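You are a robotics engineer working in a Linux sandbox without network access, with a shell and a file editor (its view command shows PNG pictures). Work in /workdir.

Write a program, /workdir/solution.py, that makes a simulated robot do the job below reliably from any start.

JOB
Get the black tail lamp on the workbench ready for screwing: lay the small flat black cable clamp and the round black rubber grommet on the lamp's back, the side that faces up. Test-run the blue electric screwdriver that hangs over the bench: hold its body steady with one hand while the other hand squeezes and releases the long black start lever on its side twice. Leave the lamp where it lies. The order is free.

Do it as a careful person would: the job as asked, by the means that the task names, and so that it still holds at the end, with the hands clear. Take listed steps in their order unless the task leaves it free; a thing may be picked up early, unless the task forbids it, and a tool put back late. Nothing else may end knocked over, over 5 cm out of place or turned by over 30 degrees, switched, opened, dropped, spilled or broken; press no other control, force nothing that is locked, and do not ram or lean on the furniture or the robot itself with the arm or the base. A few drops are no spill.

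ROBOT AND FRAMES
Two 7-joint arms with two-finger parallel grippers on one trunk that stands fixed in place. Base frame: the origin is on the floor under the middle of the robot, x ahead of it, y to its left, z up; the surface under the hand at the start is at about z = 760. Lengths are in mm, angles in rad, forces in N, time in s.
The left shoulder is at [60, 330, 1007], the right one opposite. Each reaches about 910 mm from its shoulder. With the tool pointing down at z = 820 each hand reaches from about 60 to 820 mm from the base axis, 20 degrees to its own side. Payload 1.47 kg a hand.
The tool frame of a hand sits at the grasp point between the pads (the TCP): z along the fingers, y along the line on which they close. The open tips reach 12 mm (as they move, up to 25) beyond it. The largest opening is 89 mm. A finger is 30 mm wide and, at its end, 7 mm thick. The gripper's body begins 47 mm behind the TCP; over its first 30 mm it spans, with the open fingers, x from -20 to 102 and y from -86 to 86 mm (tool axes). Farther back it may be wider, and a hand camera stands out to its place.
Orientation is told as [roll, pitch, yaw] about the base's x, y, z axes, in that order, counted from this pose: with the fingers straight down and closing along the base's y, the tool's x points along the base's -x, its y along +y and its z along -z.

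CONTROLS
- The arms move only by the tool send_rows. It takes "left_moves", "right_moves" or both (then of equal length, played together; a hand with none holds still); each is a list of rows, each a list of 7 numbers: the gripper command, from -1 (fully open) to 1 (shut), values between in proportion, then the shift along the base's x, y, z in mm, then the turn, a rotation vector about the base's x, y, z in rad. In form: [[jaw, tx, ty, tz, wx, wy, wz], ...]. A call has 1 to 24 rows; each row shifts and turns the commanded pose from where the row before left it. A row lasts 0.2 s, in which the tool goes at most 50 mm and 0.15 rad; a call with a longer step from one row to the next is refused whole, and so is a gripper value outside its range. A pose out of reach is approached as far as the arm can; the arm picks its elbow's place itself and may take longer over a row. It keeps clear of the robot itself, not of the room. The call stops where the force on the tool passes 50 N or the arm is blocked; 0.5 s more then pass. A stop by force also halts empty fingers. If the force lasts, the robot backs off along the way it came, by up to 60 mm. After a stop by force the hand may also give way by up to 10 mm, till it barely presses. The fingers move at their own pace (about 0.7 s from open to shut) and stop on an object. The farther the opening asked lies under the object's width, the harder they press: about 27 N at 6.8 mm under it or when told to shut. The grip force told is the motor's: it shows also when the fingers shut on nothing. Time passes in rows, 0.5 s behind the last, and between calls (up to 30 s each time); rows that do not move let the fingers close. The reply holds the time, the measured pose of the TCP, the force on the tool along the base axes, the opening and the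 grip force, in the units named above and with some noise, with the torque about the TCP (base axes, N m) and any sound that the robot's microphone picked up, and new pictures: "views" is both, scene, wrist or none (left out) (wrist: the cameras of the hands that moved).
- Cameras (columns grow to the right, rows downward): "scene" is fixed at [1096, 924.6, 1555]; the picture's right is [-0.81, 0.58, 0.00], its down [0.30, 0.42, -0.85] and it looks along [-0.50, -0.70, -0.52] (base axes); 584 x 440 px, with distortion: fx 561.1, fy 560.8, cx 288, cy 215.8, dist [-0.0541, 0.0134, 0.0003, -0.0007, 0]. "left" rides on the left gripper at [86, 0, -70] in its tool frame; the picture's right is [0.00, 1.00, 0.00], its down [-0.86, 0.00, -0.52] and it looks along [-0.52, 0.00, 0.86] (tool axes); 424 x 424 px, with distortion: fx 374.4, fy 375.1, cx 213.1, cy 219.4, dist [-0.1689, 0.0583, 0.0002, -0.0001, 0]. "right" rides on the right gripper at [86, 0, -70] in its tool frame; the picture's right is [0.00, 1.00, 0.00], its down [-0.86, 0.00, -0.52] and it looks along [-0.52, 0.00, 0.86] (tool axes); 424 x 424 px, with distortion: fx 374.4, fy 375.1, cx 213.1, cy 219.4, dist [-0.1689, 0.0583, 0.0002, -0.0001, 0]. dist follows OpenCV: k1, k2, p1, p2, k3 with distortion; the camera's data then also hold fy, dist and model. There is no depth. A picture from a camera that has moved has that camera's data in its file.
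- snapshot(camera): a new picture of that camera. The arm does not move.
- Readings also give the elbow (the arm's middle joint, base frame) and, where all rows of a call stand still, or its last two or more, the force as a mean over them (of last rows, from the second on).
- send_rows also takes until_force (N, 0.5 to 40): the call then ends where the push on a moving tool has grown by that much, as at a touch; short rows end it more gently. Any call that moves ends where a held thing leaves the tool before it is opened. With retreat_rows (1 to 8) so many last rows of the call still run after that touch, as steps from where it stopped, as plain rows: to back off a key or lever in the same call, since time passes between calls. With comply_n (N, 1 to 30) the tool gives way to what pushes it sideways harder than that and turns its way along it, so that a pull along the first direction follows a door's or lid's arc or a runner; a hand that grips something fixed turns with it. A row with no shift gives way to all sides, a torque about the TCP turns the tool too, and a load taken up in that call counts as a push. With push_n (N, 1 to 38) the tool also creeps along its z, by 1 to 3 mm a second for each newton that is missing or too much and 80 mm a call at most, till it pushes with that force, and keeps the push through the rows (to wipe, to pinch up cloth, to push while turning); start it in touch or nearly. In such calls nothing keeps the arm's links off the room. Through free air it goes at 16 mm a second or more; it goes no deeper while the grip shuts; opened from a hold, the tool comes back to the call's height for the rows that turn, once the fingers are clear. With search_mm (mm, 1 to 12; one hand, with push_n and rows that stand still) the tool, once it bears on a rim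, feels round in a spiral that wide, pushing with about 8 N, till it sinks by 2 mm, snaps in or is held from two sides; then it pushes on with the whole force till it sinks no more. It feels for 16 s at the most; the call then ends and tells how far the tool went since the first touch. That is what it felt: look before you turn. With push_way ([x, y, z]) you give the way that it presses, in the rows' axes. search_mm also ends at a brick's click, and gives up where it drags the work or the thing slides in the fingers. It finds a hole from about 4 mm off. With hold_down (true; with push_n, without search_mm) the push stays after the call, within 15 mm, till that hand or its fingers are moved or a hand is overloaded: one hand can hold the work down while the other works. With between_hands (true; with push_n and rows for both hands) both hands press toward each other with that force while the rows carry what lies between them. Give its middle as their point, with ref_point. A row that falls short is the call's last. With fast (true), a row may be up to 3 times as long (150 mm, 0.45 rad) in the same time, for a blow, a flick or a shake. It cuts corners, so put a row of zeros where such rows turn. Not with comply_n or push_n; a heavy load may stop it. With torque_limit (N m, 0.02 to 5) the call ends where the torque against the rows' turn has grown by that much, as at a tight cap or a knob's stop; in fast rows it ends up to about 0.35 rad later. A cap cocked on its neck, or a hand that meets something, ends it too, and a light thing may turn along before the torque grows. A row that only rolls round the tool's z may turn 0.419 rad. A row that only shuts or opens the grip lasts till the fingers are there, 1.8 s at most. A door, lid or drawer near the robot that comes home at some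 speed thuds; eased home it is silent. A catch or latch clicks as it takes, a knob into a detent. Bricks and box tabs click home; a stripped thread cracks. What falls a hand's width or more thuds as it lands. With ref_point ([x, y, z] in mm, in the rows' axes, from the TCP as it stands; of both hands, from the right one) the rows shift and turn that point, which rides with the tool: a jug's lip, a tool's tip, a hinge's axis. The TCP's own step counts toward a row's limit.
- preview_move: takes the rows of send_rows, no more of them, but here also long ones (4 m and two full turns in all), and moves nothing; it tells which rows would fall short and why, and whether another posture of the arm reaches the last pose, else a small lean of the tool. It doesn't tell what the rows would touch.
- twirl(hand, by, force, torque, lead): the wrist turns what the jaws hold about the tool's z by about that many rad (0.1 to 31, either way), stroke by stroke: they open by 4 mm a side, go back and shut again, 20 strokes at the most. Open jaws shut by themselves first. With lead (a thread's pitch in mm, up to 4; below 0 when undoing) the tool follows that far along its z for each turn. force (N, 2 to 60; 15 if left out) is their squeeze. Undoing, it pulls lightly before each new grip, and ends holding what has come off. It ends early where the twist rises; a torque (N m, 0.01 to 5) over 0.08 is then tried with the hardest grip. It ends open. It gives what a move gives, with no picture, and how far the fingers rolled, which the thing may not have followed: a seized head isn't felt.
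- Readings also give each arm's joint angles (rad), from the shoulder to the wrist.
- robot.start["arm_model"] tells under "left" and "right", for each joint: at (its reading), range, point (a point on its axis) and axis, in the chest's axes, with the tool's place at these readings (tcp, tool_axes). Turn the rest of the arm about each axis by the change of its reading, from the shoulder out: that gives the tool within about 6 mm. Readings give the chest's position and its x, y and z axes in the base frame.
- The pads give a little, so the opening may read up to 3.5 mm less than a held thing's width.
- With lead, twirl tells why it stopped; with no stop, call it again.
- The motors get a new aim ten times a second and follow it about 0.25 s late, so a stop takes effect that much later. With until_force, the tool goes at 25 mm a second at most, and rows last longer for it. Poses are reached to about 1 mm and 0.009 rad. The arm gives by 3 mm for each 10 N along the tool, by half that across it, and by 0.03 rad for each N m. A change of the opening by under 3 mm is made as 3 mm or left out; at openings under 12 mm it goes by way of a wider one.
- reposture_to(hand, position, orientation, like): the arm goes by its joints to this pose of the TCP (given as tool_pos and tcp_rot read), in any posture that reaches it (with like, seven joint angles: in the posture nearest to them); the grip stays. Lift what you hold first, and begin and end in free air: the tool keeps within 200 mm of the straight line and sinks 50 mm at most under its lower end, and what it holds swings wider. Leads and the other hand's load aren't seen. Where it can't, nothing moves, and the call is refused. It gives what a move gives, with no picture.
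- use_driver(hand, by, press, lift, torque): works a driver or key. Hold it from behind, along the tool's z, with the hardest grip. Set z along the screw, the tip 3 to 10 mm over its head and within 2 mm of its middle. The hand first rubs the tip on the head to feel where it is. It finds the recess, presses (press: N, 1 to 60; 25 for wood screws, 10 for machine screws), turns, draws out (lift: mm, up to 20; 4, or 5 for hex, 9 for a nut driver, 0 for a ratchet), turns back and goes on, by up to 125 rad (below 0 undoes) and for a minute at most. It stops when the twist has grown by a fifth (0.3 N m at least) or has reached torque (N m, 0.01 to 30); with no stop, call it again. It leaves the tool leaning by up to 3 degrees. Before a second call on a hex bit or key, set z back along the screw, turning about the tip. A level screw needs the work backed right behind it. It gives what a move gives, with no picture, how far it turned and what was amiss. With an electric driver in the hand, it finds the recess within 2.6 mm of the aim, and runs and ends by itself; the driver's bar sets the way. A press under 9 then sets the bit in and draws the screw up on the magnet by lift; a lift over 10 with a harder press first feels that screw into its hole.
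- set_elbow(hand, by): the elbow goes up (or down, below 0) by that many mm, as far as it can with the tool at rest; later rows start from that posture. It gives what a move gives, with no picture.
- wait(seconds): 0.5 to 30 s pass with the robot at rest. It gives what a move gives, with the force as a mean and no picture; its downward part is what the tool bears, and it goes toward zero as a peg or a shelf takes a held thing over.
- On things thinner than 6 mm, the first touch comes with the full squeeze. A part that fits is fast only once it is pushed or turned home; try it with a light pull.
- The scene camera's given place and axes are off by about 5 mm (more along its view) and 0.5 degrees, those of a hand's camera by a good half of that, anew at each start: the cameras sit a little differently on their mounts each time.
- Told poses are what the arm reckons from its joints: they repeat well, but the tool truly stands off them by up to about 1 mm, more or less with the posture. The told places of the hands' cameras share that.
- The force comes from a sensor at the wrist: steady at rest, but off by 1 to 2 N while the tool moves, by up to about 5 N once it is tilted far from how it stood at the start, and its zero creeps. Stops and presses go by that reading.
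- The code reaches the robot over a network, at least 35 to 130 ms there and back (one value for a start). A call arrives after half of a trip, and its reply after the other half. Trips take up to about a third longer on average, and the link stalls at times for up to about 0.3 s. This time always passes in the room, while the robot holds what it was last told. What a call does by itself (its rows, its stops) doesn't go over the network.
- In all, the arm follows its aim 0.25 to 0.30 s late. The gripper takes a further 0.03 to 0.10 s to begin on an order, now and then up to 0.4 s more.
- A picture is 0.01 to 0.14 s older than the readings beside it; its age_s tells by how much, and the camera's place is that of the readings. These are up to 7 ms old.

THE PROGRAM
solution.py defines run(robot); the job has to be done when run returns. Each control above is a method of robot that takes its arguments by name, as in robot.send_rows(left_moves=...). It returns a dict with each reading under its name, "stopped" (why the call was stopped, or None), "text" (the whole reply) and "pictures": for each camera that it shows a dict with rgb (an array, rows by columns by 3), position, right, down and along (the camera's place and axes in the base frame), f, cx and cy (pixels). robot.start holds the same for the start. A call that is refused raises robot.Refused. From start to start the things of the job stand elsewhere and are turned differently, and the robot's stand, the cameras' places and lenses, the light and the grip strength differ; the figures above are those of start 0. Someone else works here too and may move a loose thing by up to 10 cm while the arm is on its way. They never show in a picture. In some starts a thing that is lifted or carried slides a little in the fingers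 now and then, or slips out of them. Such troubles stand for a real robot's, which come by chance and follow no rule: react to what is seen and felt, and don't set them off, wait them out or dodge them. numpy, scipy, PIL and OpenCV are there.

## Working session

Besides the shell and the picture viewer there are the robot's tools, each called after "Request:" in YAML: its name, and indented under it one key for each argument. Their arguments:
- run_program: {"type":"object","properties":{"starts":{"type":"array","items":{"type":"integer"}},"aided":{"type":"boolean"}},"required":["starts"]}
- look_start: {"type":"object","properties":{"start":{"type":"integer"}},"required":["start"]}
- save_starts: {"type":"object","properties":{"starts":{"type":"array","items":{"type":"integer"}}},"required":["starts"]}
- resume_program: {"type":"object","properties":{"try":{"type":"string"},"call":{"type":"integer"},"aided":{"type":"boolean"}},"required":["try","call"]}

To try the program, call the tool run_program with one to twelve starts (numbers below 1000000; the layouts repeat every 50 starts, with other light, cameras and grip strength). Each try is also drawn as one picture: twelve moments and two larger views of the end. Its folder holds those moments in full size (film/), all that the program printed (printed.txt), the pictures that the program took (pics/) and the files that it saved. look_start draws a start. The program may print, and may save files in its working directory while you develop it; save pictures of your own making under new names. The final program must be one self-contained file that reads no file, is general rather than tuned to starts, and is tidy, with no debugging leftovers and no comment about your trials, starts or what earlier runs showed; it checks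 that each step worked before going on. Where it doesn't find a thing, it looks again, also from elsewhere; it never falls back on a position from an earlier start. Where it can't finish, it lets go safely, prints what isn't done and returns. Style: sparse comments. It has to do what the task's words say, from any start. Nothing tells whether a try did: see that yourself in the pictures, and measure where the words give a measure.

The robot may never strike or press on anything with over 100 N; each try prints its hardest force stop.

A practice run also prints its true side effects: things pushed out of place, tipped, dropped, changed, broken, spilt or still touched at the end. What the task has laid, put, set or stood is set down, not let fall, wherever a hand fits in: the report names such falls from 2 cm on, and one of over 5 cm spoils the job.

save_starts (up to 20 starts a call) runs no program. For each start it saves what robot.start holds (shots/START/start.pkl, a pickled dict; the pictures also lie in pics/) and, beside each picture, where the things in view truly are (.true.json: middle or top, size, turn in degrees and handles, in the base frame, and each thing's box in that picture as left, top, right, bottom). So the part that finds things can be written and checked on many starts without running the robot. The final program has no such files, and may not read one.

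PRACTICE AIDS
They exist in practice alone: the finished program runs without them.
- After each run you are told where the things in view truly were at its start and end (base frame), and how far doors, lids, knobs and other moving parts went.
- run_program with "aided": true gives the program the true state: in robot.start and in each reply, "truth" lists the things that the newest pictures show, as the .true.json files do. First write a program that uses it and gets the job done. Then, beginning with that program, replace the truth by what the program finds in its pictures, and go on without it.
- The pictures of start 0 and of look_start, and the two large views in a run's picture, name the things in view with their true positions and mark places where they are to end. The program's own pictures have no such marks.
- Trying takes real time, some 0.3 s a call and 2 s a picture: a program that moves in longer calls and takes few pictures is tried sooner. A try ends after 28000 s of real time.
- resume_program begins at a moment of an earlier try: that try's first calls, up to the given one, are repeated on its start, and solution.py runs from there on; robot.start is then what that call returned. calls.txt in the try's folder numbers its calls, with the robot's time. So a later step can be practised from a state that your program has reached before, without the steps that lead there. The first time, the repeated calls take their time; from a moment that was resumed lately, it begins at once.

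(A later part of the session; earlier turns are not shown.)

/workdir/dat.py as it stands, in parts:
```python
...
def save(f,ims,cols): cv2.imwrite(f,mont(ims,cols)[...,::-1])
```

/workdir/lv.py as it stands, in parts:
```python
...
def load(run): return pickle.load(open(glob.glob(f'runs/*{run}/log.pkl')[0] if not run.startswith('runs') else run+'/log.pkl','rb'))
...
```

```bash
cd /workdir && sed -n 670,1103p solution.py
```

```text
        self.asked = OPEN


# The job

class Job:
    SURVEYS = [[(350, 200, 370), (350, -200, 370)], [(420, 90, 330), (400, -300, 330)],
               [(420, 330, 330), (420, -70, 330)], [(290, 250, 400), (290, -250, 400)]]

    def __init__(self, robot):
        self.robot, self.reply = robot, robot.start
        self.left, self.right = Hand(self, 'left'), Hand(self, 'right')
        self.hands = (self.left, self.right)
        self.driver = self.lamp = self.relief = None
        self.survey, self.surveys_done, self.lamp_views = [], 0, []
        self.squeezes = 0
        self.tries = {part.name: 0 for part in PARTS}
        self.last_held = {}  # where each part that has been lifted left the fingers
        self.set_down = set()  # parts that were let go on the lamp
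        self.on_lamp = {}  # poses of the parts last seen on the lamp
        self.bad_spots = []

    def command(self, name, **arguments):
        try:
            self.reply = getattr(self.robot, name)(**arguments)
        except self.robot.Refused as refusal:
            raise Trouble(f'a move was refused: {refusal}') from refusal

    def other(self, hand):
        return self.right if hand is self.left else self.left

    def driver_room(self, poses):
        if self.driver is None:
            return np.full(len(poses), 100.0)
        return np.linalg.norm(spread(HAND_PLAN, poses) - self.driver[:2], axis=-1).min(1) - SLEEVE_RADIUS

    # The screwdriver

    def face_ahead(self, pan=0.0, lift=0.0):
        for hand, spot, heading in ((self.left, [430, 270], -0.5), (self.right, [440, -160], 0.65)):
            pose = np.r_[spot, BENCH + 290 + lift], level_axes(heading + pan, 0.2)
            if hand.level:
                hand.move(*pose)
            else:
                hand.reposture(*pose, Hand.LEVEL_POSTURE)

    def sight_driver(self, seen):
        """Look with both hands; gives the lever's heading, or None."""
        for hand in self.hands:
            seen[hand].append(hand.look())
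            hand.mount[1] = seen[hand][-1].mount[1] = finger_offset(seen[hand])
        views = [seen[hand][-1] for hand in self.hands]
        sleeve = spot_sleeve(views)
        if sleeve is None:
            return None
        self.driver = sleeve
        return lever_heading(views, sleeve)

    def find_driver(self):
        seen = {hand: [hand.look()] for hand in self.hands}
        for pan, lift in ((0, 0), (0.4, 30), (-0.4, 30), (0, 100)):
            self.face_ahead(pan, lift)
            lever = self.sight_driver(seen)
            if lever is not None:
                for hand, position, axes in self.driver_poses(lever):
                    hand.move(position - 120 * axes[:, 2] + [0, 0, 20], axes)
                lever = self.sight_driver(seen)
            if lever is not None:
                return lever
        raise Trouble('the screwdriver was not found')

    def driver_poses(self, lever):
        """Which hand holds the barrel and which takes sleeve and lever, with their poses."""
        across = wrap(lever + np.pi / 2) if np.cos(lever + np.pi / 2) > 0 else wrap(lever - np.pi / 2)
        presser = self.right if across > 0 else self.left
        hold_axes = level_axes(across + presser.side * np.pi / 2, 0.22)
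        press_axes = level_axes(across, 0.2)
        hold = self.driver - [0, 0, 46] - 11 * hold_axes[:, 2]
        press = self.driver - [0, 0, 4] - 11 * press_axes[:, 2] + 2.4 * unit(lever)
        return (self.other(presser), hold, hold_axes), (presser, press, press_axes)

    def test_driver(self):
        (holder, hold, hold_axes), (presser, press, press_axes) = self.driver_poses(self.find_driver())
        try:
            self.straddle(holder, hold, hold_axes, 55)
            holder.set_opening(0)
            if not holder.grips(22, 33):
                raise Trouble("the hand did not get hold of the screwdriver's body")
            self.straddle(presser, press, press_axes, 58)
            self.squeeze_twice(holder, presser)
        finally:
            for hand, position, axes in ((presser, press, press_axes), (holder, hold, hold_axes)):
                hand.set_opening(58)
                if gap(hand.position, position) < 90:
                    hand.move(position - 100 * axes[:, 2], axes, step=20)
                hand.asked = OPEN
            self.face_ahead()

    @staticmethod
    def straddle(hand, position, axes, opening):
        hand.asked = opening
        hand.move(position - 60 * axes[:, 2], axes)
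        if hand.feel(position, axes, 5, 12) or np.linalg.norm(hand.position - position) > 5:
            raise Trouble(f'the {hand.name} hand could not get round the screwdriver')

    def squeeze_twice(self, holder, presser):
        while self.squeezes < 2:
            if not holder.grips(22, 33):
                raise Trouble('the hold on the screwdriver was lost')
            presser.set_opening(0, rows=4)
            heard = str(self.reply.get('heard'))
            presser.set_opening(50, rows=4)
            if 'click' not in heard + str(self.reply.get('heard')):
                raise Trouble('the start lever did not click')
            self.squeezes += 1
            if presser.read('opening') < 42:
                raise Trouble('the fingers did not come off the start lever')

    # Looking over the bench

    def look_over_bench(self):
        spots = dict(zip(self.hands, self.SURVEYS[self.surveys_done % len(self.SURVEYS)]))
        self.surveys_done += 1
        for hand in sorted(self.hands, key=lambda h: h.side * h.position[1]):
            spot = np.add(spots[hand], [0, 0, BENCH])
            hand.travel(spot, hand.yaw_at(spot, max(0.2, hand.swing(spot, 0))))
        self.survey = [hand.look() for hand in self.hands]

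    def hand_for(self, *points):
        """The hand that best reaches all the points, else the first of them; the other one makes way."""
        def stretch(hand):
            return max(gap(point, hand.shoulder) for point in points)

        if min(map(stretch, self.hands)) > REACH:
            points = points[:1]
        hand = min(self.hands, key=stretch)
        self.other(hand).park()
        return hand

    def find_lamp(self):
        for _ in self.SURVEYS:
            self.look_over_bench()
            found = spot_lamp(self.survey, (500, 0), (280, 500))
            if found and found[0][1] > 0.58:
                self.lamp = found[0][0]
                return
        raise Trouble('the lamp was not found')

    def inspect_lamp(self, hand):
        """Measure the lamp from close by, with what stands, lies and arches over its back."""
        self.relief = None
        for _ in range(3):
            self.other(hand).park()
            views = hand.orbit(self.lamp, BENCH + 210, np.linspace(0.4, 5.2, 6), 15)
            found = ranked([fit_lamp(views, self.lamp)] + spot_lamp(views, self.lamp, (200, 200))[:1])
            pose, score = fit_lamp(views, found[0][0], (5, 2.5), align=True)
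            if score < 0.55:
                self.find_lamp()
                continue
            moved, self.lamp = gap(pose, self.lamp), pose
            if moved < 35:
                hand.mount, self.lamp_views = views[0].mount, views
                self.note_parts(hand)
                self.relief = self.survey_relief(views, pose, BACK)
                return
        raise Trouble('the lamp could not be made out from close by')

    def note_parts(self, hand):
        self.on_lamp = {}
        for part in PARTS:
            if part.name in self.last_held and not (hand.hold and hand.hold.part is part):
                pose, contrast = spot_on_back(self.lamp_views, part, self.lamp)
                if contrast > (0.6 if gap(pose, self.last_held[part.name]) < 6 else 1):
                    self.on_lamp[part.name] = pose
        self.set_down &= set(self.on_lamp)

    def survey_relief(self, views, centre, floor, part=None):
        """The relief round a place, without the part that is to be taken there."""
        relief = Relief(views, centre, floor, self.lamp, part and posed(part.shape, centre, floor))
        for other in PARTS:
            if other is not part and other.name in self.on_lamp:
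                relief.add(posed(other.shape, self.on_lamp[other.name], BACK))
        return relief

    def guesses(self, part):
        """Likely places of the part, from ever new looks over the bench."""
        tried = []
        if part.name in self.last_held:
            yield np.r_[self.last_held[part.name][:2], 0]
        for look in range(len(self.SURVEYS) + 1):
            if look or self.tries[part.name] > 1:
                self.look_over_bench()
            for pose, score in spot_part(self.survey, part, (500, 0), (280, 500))[:2]:
                if score > 0.45 - 0.03 * look and all(gap(pose, other) > 15 for other in tried):
                    tried.append(pose)
                    yield pose

    def find_part(self, part):
        """The hand for the part, the part's pose, the height it lies at, and close views of it."""
        if part.name in self.on_lamp:
            pose = self.on_lamp[part.name]
            return self.hand_for(pose), pose, BACK, self.lamp_views
        least = 0.45 if self.tries[part.name] < 3 else 0.33
        for pose in self.guesses(part):
            for _ in range(3):
                if self.relief is None:
                    self.inspect_lamp(self.hand_for(self.lamp, pose))
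                hand = self.hand_for(pose, self.lamp)
                views = hand.orbit(pose, BENCH + 165, np.linspace(0.4, 4.0, 4), 0)
                found = ranked(spot_part(views, part, pose, (140, 140), 4) + [(pose, -1.0)])
                better, score = fit_part(views, part, found[0][0], (4, 2), align=True)
                moved, pose = gap(better, pose), better
                if score < least - (0.08 if moved > 25 else 0):
                    break
                if moved <= 25 and hand is self.hand_for(pose, self.lamp):
                    hand.mount = views[0].mount
                    return hand, pose, BENCH, views
        raise Trouble(f'the {part.name} was not found')

    # Taking a part

    def comfort(self, hand, poses):
        """Unwinds the poses' yaws for the hand, and marks them down for reach, wrist stops and the screwdriver."""
        swings = hand.swing(poses.T, poses[:, 2])
        poses[:, 2] = hand.yaw_at(poses.T, swings)
        stretch = np.linalg.norm(poses[:, :2] - hand.shoulder[:2], axis=1)
        return (-200.0 * ((swings < 0.25) | (swings > 4.5)) - 2 * np.maximum(stretch - REACH, 0)
                - np.maximum(22 - self.driver_room(poses), 0) - 0.1 * swings)

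    def plan_grip(self, hand, part, pose, floor, relief):
        """Under the lamp's lead the fingers come down beside the part and slide in, so that they don't trap it."""
        plans = []
        for grip in part.grips:
            slide, entry, yaw = np.array([(way * s, way * e, pose[2] + grip.turn + flip) for s in (0,) + grip.slides
                                          for e in (0, 12, 24, 36) for way in (1, -1) for flip in (0, np.pi)]).T
            ends, entries = (np.c_[pose[0] - off * np.cos(yaw), pose[1] - off * np.sin(yaw), yaw]
                             for off in (slide, slide + entry))
            drawn = np.c_[entries[:, :2] + pose[:2] - ends[:, :2], np.full(len(yaw), pose[2])]
            base = (np.minimum(self.comfort(hand, ends), self.comfort(hand, entries)) - 0.3 * np.abs(slide)
                    - 0.15 * grip.width - 2.5 * (entry != 0) - 0.04 * np.abs(entry))
            for play in (14, 8):
                opening, tips = grip.width + play, floor + grip.lift
                room = np.min([relief.hand_room(entries, opening, tips), relief.hand_room(ends, opening, tips, True),
                               relief.room(patch(15, -opening / 2, opening / 2), entries, tips + 4) + 3,
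                               relief.room(filled(part.shape), drawn, tips + part.height + 6) + 3], 0)
                shove = np.minimum(relief.hand_room(ends, opening, tips), 0)
                marks = base + np.minimum(room, 7) + 0.2 * shove + 0.15 * play
                i = marks.argmax()
                plans.append(((grip, opening, entries[i], ends[i], slide[i], room[i]), marks[i]))
        return ranked(plans)[0][0]

    def pick(self, part):
        """Lift the part; gives the hand that holds it, or None where it is left lying on the lamp."""
        hand, pose, floor, views = self.find_part(part)
        relief = self.survey_relief(views, pose, floor, part)
        grip, opening, entry, spot, slide, room = self.plan_grip(hand, part, pose, floor, relief)
        if floor == BACK and (room < -15 or self.tries[part.name] > 4):  # hemmed in, but on the lamp
            self.set_down.add(part.name)
            return None
        if floor == BACK or room < 2 or gap(entry, spot) > 1:
            self.relief = None
        hand.asked = opening
        axes, reach = turn_z(entry[2]) @ DOWN, tip_reach(opening)
        hand.travel([*entry[:2], CARRY], entry[2])
        for tips in (floor + 45, floor + 7):
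            if floor == BENCH and self.tries[part.name] < 4 and bare_share(hand.look(), posed(part.shape, pose)) > 0.33:
                raise Trouble(f'the {part.name} is no longer where it was seen')
            if hand.feel([*entry[:2], tips + reach], axes, 5, 8):
                raise Trouble(f'the fingers met something on the way to the {part.name}')
        hand.feel([*entry[:2], floor - 3 + reach], axes, 1, 3)
        if hand.tips > floor + grip.lift + 2.5:
            raise Trouble(f'the fingers came down on something beside the {part.name}')
        z = max(hand.tips, floor - 0.5) + grip.lift + tip_reach(grip.width)
        hand.move([*entry[:2], z], axes)
        if gap(entry, spot) > 1 and hand.feel([*spot[:2], z], axes, 3, 8):
            raise Trouble(f'the fingers could not slide in round the {part.name}')
        hand.set_opening(0)
        if not hand.grips(0.57 * grip.width, grip.width + 4):
            raise Trouble(f'the grip missed the {part.name}')
        hand.hold = Hold(part, grip, posed(part.shape, [slide, 0, pose[2] - spot[2]], 0), entry, floor)
        self.last_held[part.name] = pose
        self.on_lamp.pop(part.name, None)
        if gap(entry, spot) > 1:
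            hand.move([*entry[:2], z + 2], axes, step=5)
        hand.rise()
        return hand

    # Laying a part

    def rate_spots(self, body, grip):
        """Hand poses over the lamp's back, marked by the room round the part and the fingers."""
        places = posed(plane((0, -4), (32, 56), 2, 0).reshape(-1, 3), self.lamp)
        poses = np.array([[x, y, yaw] for yaw in np.radians(np.arange(0, 360, 15)) for x, y, _ in places])
        body = filled(body)
        room = np.minimum(self.relief.room(body, poses, BACK + 1),
                          self.relief.hand_room(poses, grip.width + 7, BACK + grip.lift + 1.5))
        inland = ndimage.distance_transform_edt(self.relief.mask(posed(lamp_outline(9, 0), self.lamp)))
        points = spread(body, poses)
        margin = sample(inland.astype(np.float32), self.relief.pixels(points)).min(1)
        off_centre = np.linalg.norm(points.mean(1) - self.lamp[:2], axis=1)
        return poses, (room_mark(room) + 0.1 * np.minimum(margin, 15) - 0.04 * off_centre
                       - np.maximum(4 - margin, 0) - 100 * (margin < 1))

    def room_left(self, poses, body, part):
        """For each pose of a body, the mark of the best spot that it leaves for another part."""
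        grip = part.grips[0]
        later, marks = self.rate_spots(posed(part.shape, [0, 0, -grip.turn], 0), grip)
        keep = np.argsort(-marks)[:4000:2]
        later, marks = later[keep], marks[keep]
        c, s = np.cos(later[:, 2:]), np.sin(later[:, 2:])
        left = []
        for points in spread(body, poses):
            d = points - later[:, None, :2]
            x = np.abs(c * d[..., 0] + s * d[..., 1]) - 15
            y = np.abs(c * d[..., 1] - s * d[..., 0]) - grip.width / 2 - 11
            left.append(np.minimum(marks, room_mark(np.maximum(x, y).min(1))).max())
        return np.array(left)

    def plan_spot(self, hand):
        part, grip, body = hand.hold[:3]
        poses, marks = self.rate_spots(body, grip)
        marks += self.comfort(hand, poses)
        for bad in self.bad_spots:
            marks -= 12 * (np.linalg.norm(poses[:, :2] - bad[:2], axis=1) < 12)
        best = np.argsort(-marks)[:2400:3]
        poses, marks = poses[best], marks[best]
        for other in PARTS:
            if other is not part and other.name not in self.on_lamp:
                marks = marks + 1.5 * np.minimum(self.room_left(poses, body, other) - marks, 0)
        return poses[marks.argmax()]

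    def lamp_stayed(self, view, strict):
        here = lamp_mark([view], self.lamp, 3)
        return here > (max(0.5, fit_lamp([view], self.lamp, (8, 3))[1] - 0.3) if strict else 0.25)

    def put(self, hand):
        part, doubts = hand.hold.part, 0
        for _ in range(5):
            if self.relief is None:
                self.inspect_lamp(hand)
                doubts += 1
            spot = self.plan_spot(hand)
            hand.travel([*spot[:2], CARRY + 10], spot[2])
            if doubts < 2 and not self.lamp_stayed(hand.look(), strict=doubts == 0):
                self.relief = None
            elif hand.lower(spot, BACK) < 11:
                self.last_held[part.name] = posed(hand.hold.body, spot).mean(0)
                self.relief = None
                hand.let_go()
                self.set_down.add(part.name)
                self.inspect_lamp(hand)
                return
            else:
                self.bad_spots.append(spot)
                hand.rise()
        raise Trouble(f'there is no free place for the {part.name} on the lamp')

    def put_aside(self, hand, spot, floor):
        name = hand.hold.part.name
        try:
            hand.travel([*spot[:2], CARRY], spot[2])
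        except Trouble:
            spot, floor = np.r_[hand.position[:2], hand.yaw], BENCH
        if np.isinf(hand.lower(spot, floor)):
            hand.rise()
            raise Trouble(f'there was nothing to set the {name} on')
        self.last_held[name] = posed(hand.hold.body, spot).mean(0)
        hand.let_go()

    def pass_over(self, hand):
        """Set the part on the mat where the hand on the lamp's side reaches it."""
        places = free_mat(self.survey)
        poses = np.c_[places[:, :2], hand.yaw_at(places.T, 1.0)]
        stretch = np.max([np.linalg.norm(places[:, :2] - h.shoulder[:2], axis=1) for h in self.hands], 0)
        self.put_aside(hand, poses[np.argmax(self.comfort(hand, poses) - stretch / 20)], BENCH)

    def recover(self):
        """Set down what is still held, and bring the hands up."""
        self.relief = None
        for hand in self.hands:
            if hand.hold:
                hand.set_opening(0)
                if hand.grips(2):
                    self.put_aside(hand, hand.hold.origin, hand.hold.floor)
                else:
                    self.last_held[hand.hold.part.name], hand.hold = hand.position, None
            if hand.position[2] < CARRY - 3:
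                hand.set_opening(min(hand.read('opening') + 6, OPEN))
                hand.rise()
            hand.asked = OPEN

    def waiting(self):
        return [part for part in PARTS if part.name not in self.set_down or part.name not in self.on_lamp]

    def lay_next_part(self):
        if self.lamp is None:
            self.find_lamp()
        if self.relief is None and self.last_held:
            self.inspect_lamp(self.hand_for(self.lamp))
        if not self.waiting():
            return
        part = min(self.waiting(), key=lambda p: self.tries[p.name] // 3)
        self.tries[part.name] += 1
        hand = self.pick(part)
        if hand and gap(self.lamp, hand.shoulder) > REACH + 15:
            self.pass_over(hand)
        elif hand:
            self.put(hand)


def attempt(step, times=1):
    for _ in range(times):
        try:
            step()
            return True
        except Trouble as trouble:
            print(f'Trouble: {trouble}.')
    return False


def run(robot):
    job = Job(robot)
    for _ in range(3):
        if job.squeezes < 2:
            attempt(job.test_driver)
    for _ in range(12):
        if job.waiting() and not attempt(job.lay_next_part):
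            attempt(job.recover, times=2)
    for hand in job.hands:
        attempt(hand.park)
    undone = [f'the {part.name} is not seen on the lamp' for part in job.waiting()]
    if job.squeezes < 2:
        undone.append(f'the start lever was squeezed {job.squeezes} of 2 times')
    print('Not done: ' + '; '.join(undone) + '.' if undone else 'Done.')
```

```bash
cd /workdir && python3 - <<'E'
from PIL import Image, ImageDraw
import json
names=['068_right','070_right','082_right','085_right','087_right','089_right','092_right','094_right','108_right','110_right','119_right','121_right','130_right','138_right','187_left','193_left']
W=424
im=Image.new('RGB',(W*4,W*4))
for i,n in enumerate(names):
    p=Image.open(f'runs/025_start48/pics/{n}.png').convert('RGB').point(lambda v:int(255*(v/255)**0.6))
    j=json.load(open(f'runs/025_start48/pics/{n}.json'))
    ImageDraw.Draw(p).text((4,4),n+' '+str([round(x) for x in j.get('position',[])]),fill=(255,255,0))
    im.paste(p,((i%4)*W,(i//4)*W))
im.save('slip48.png')
E
```

```text
(no output)
```

View /workdir/slip48.png

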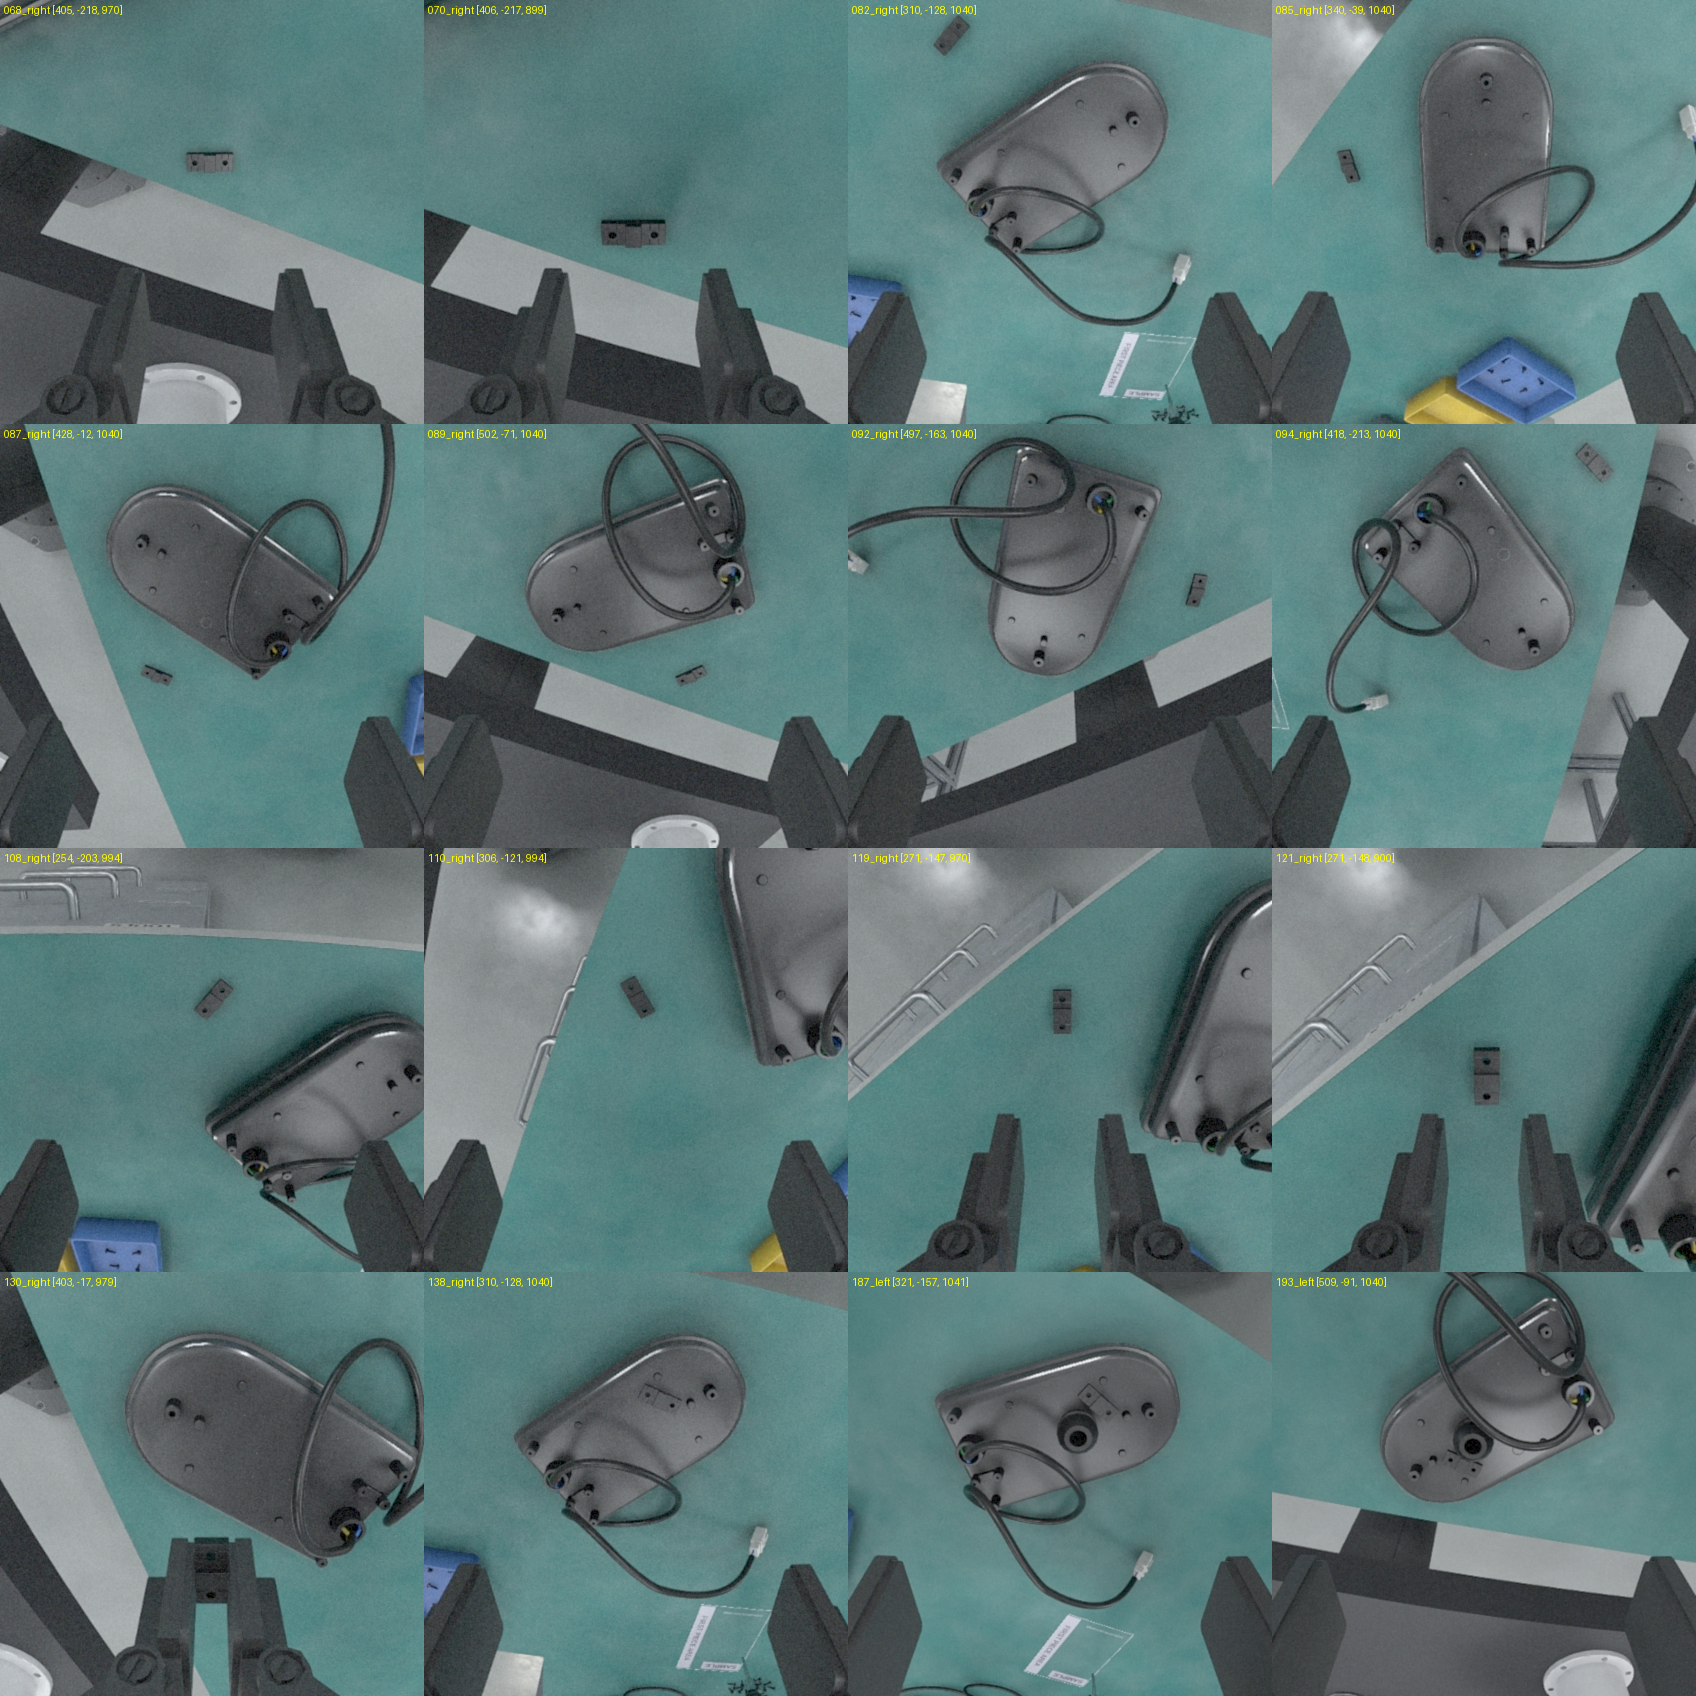

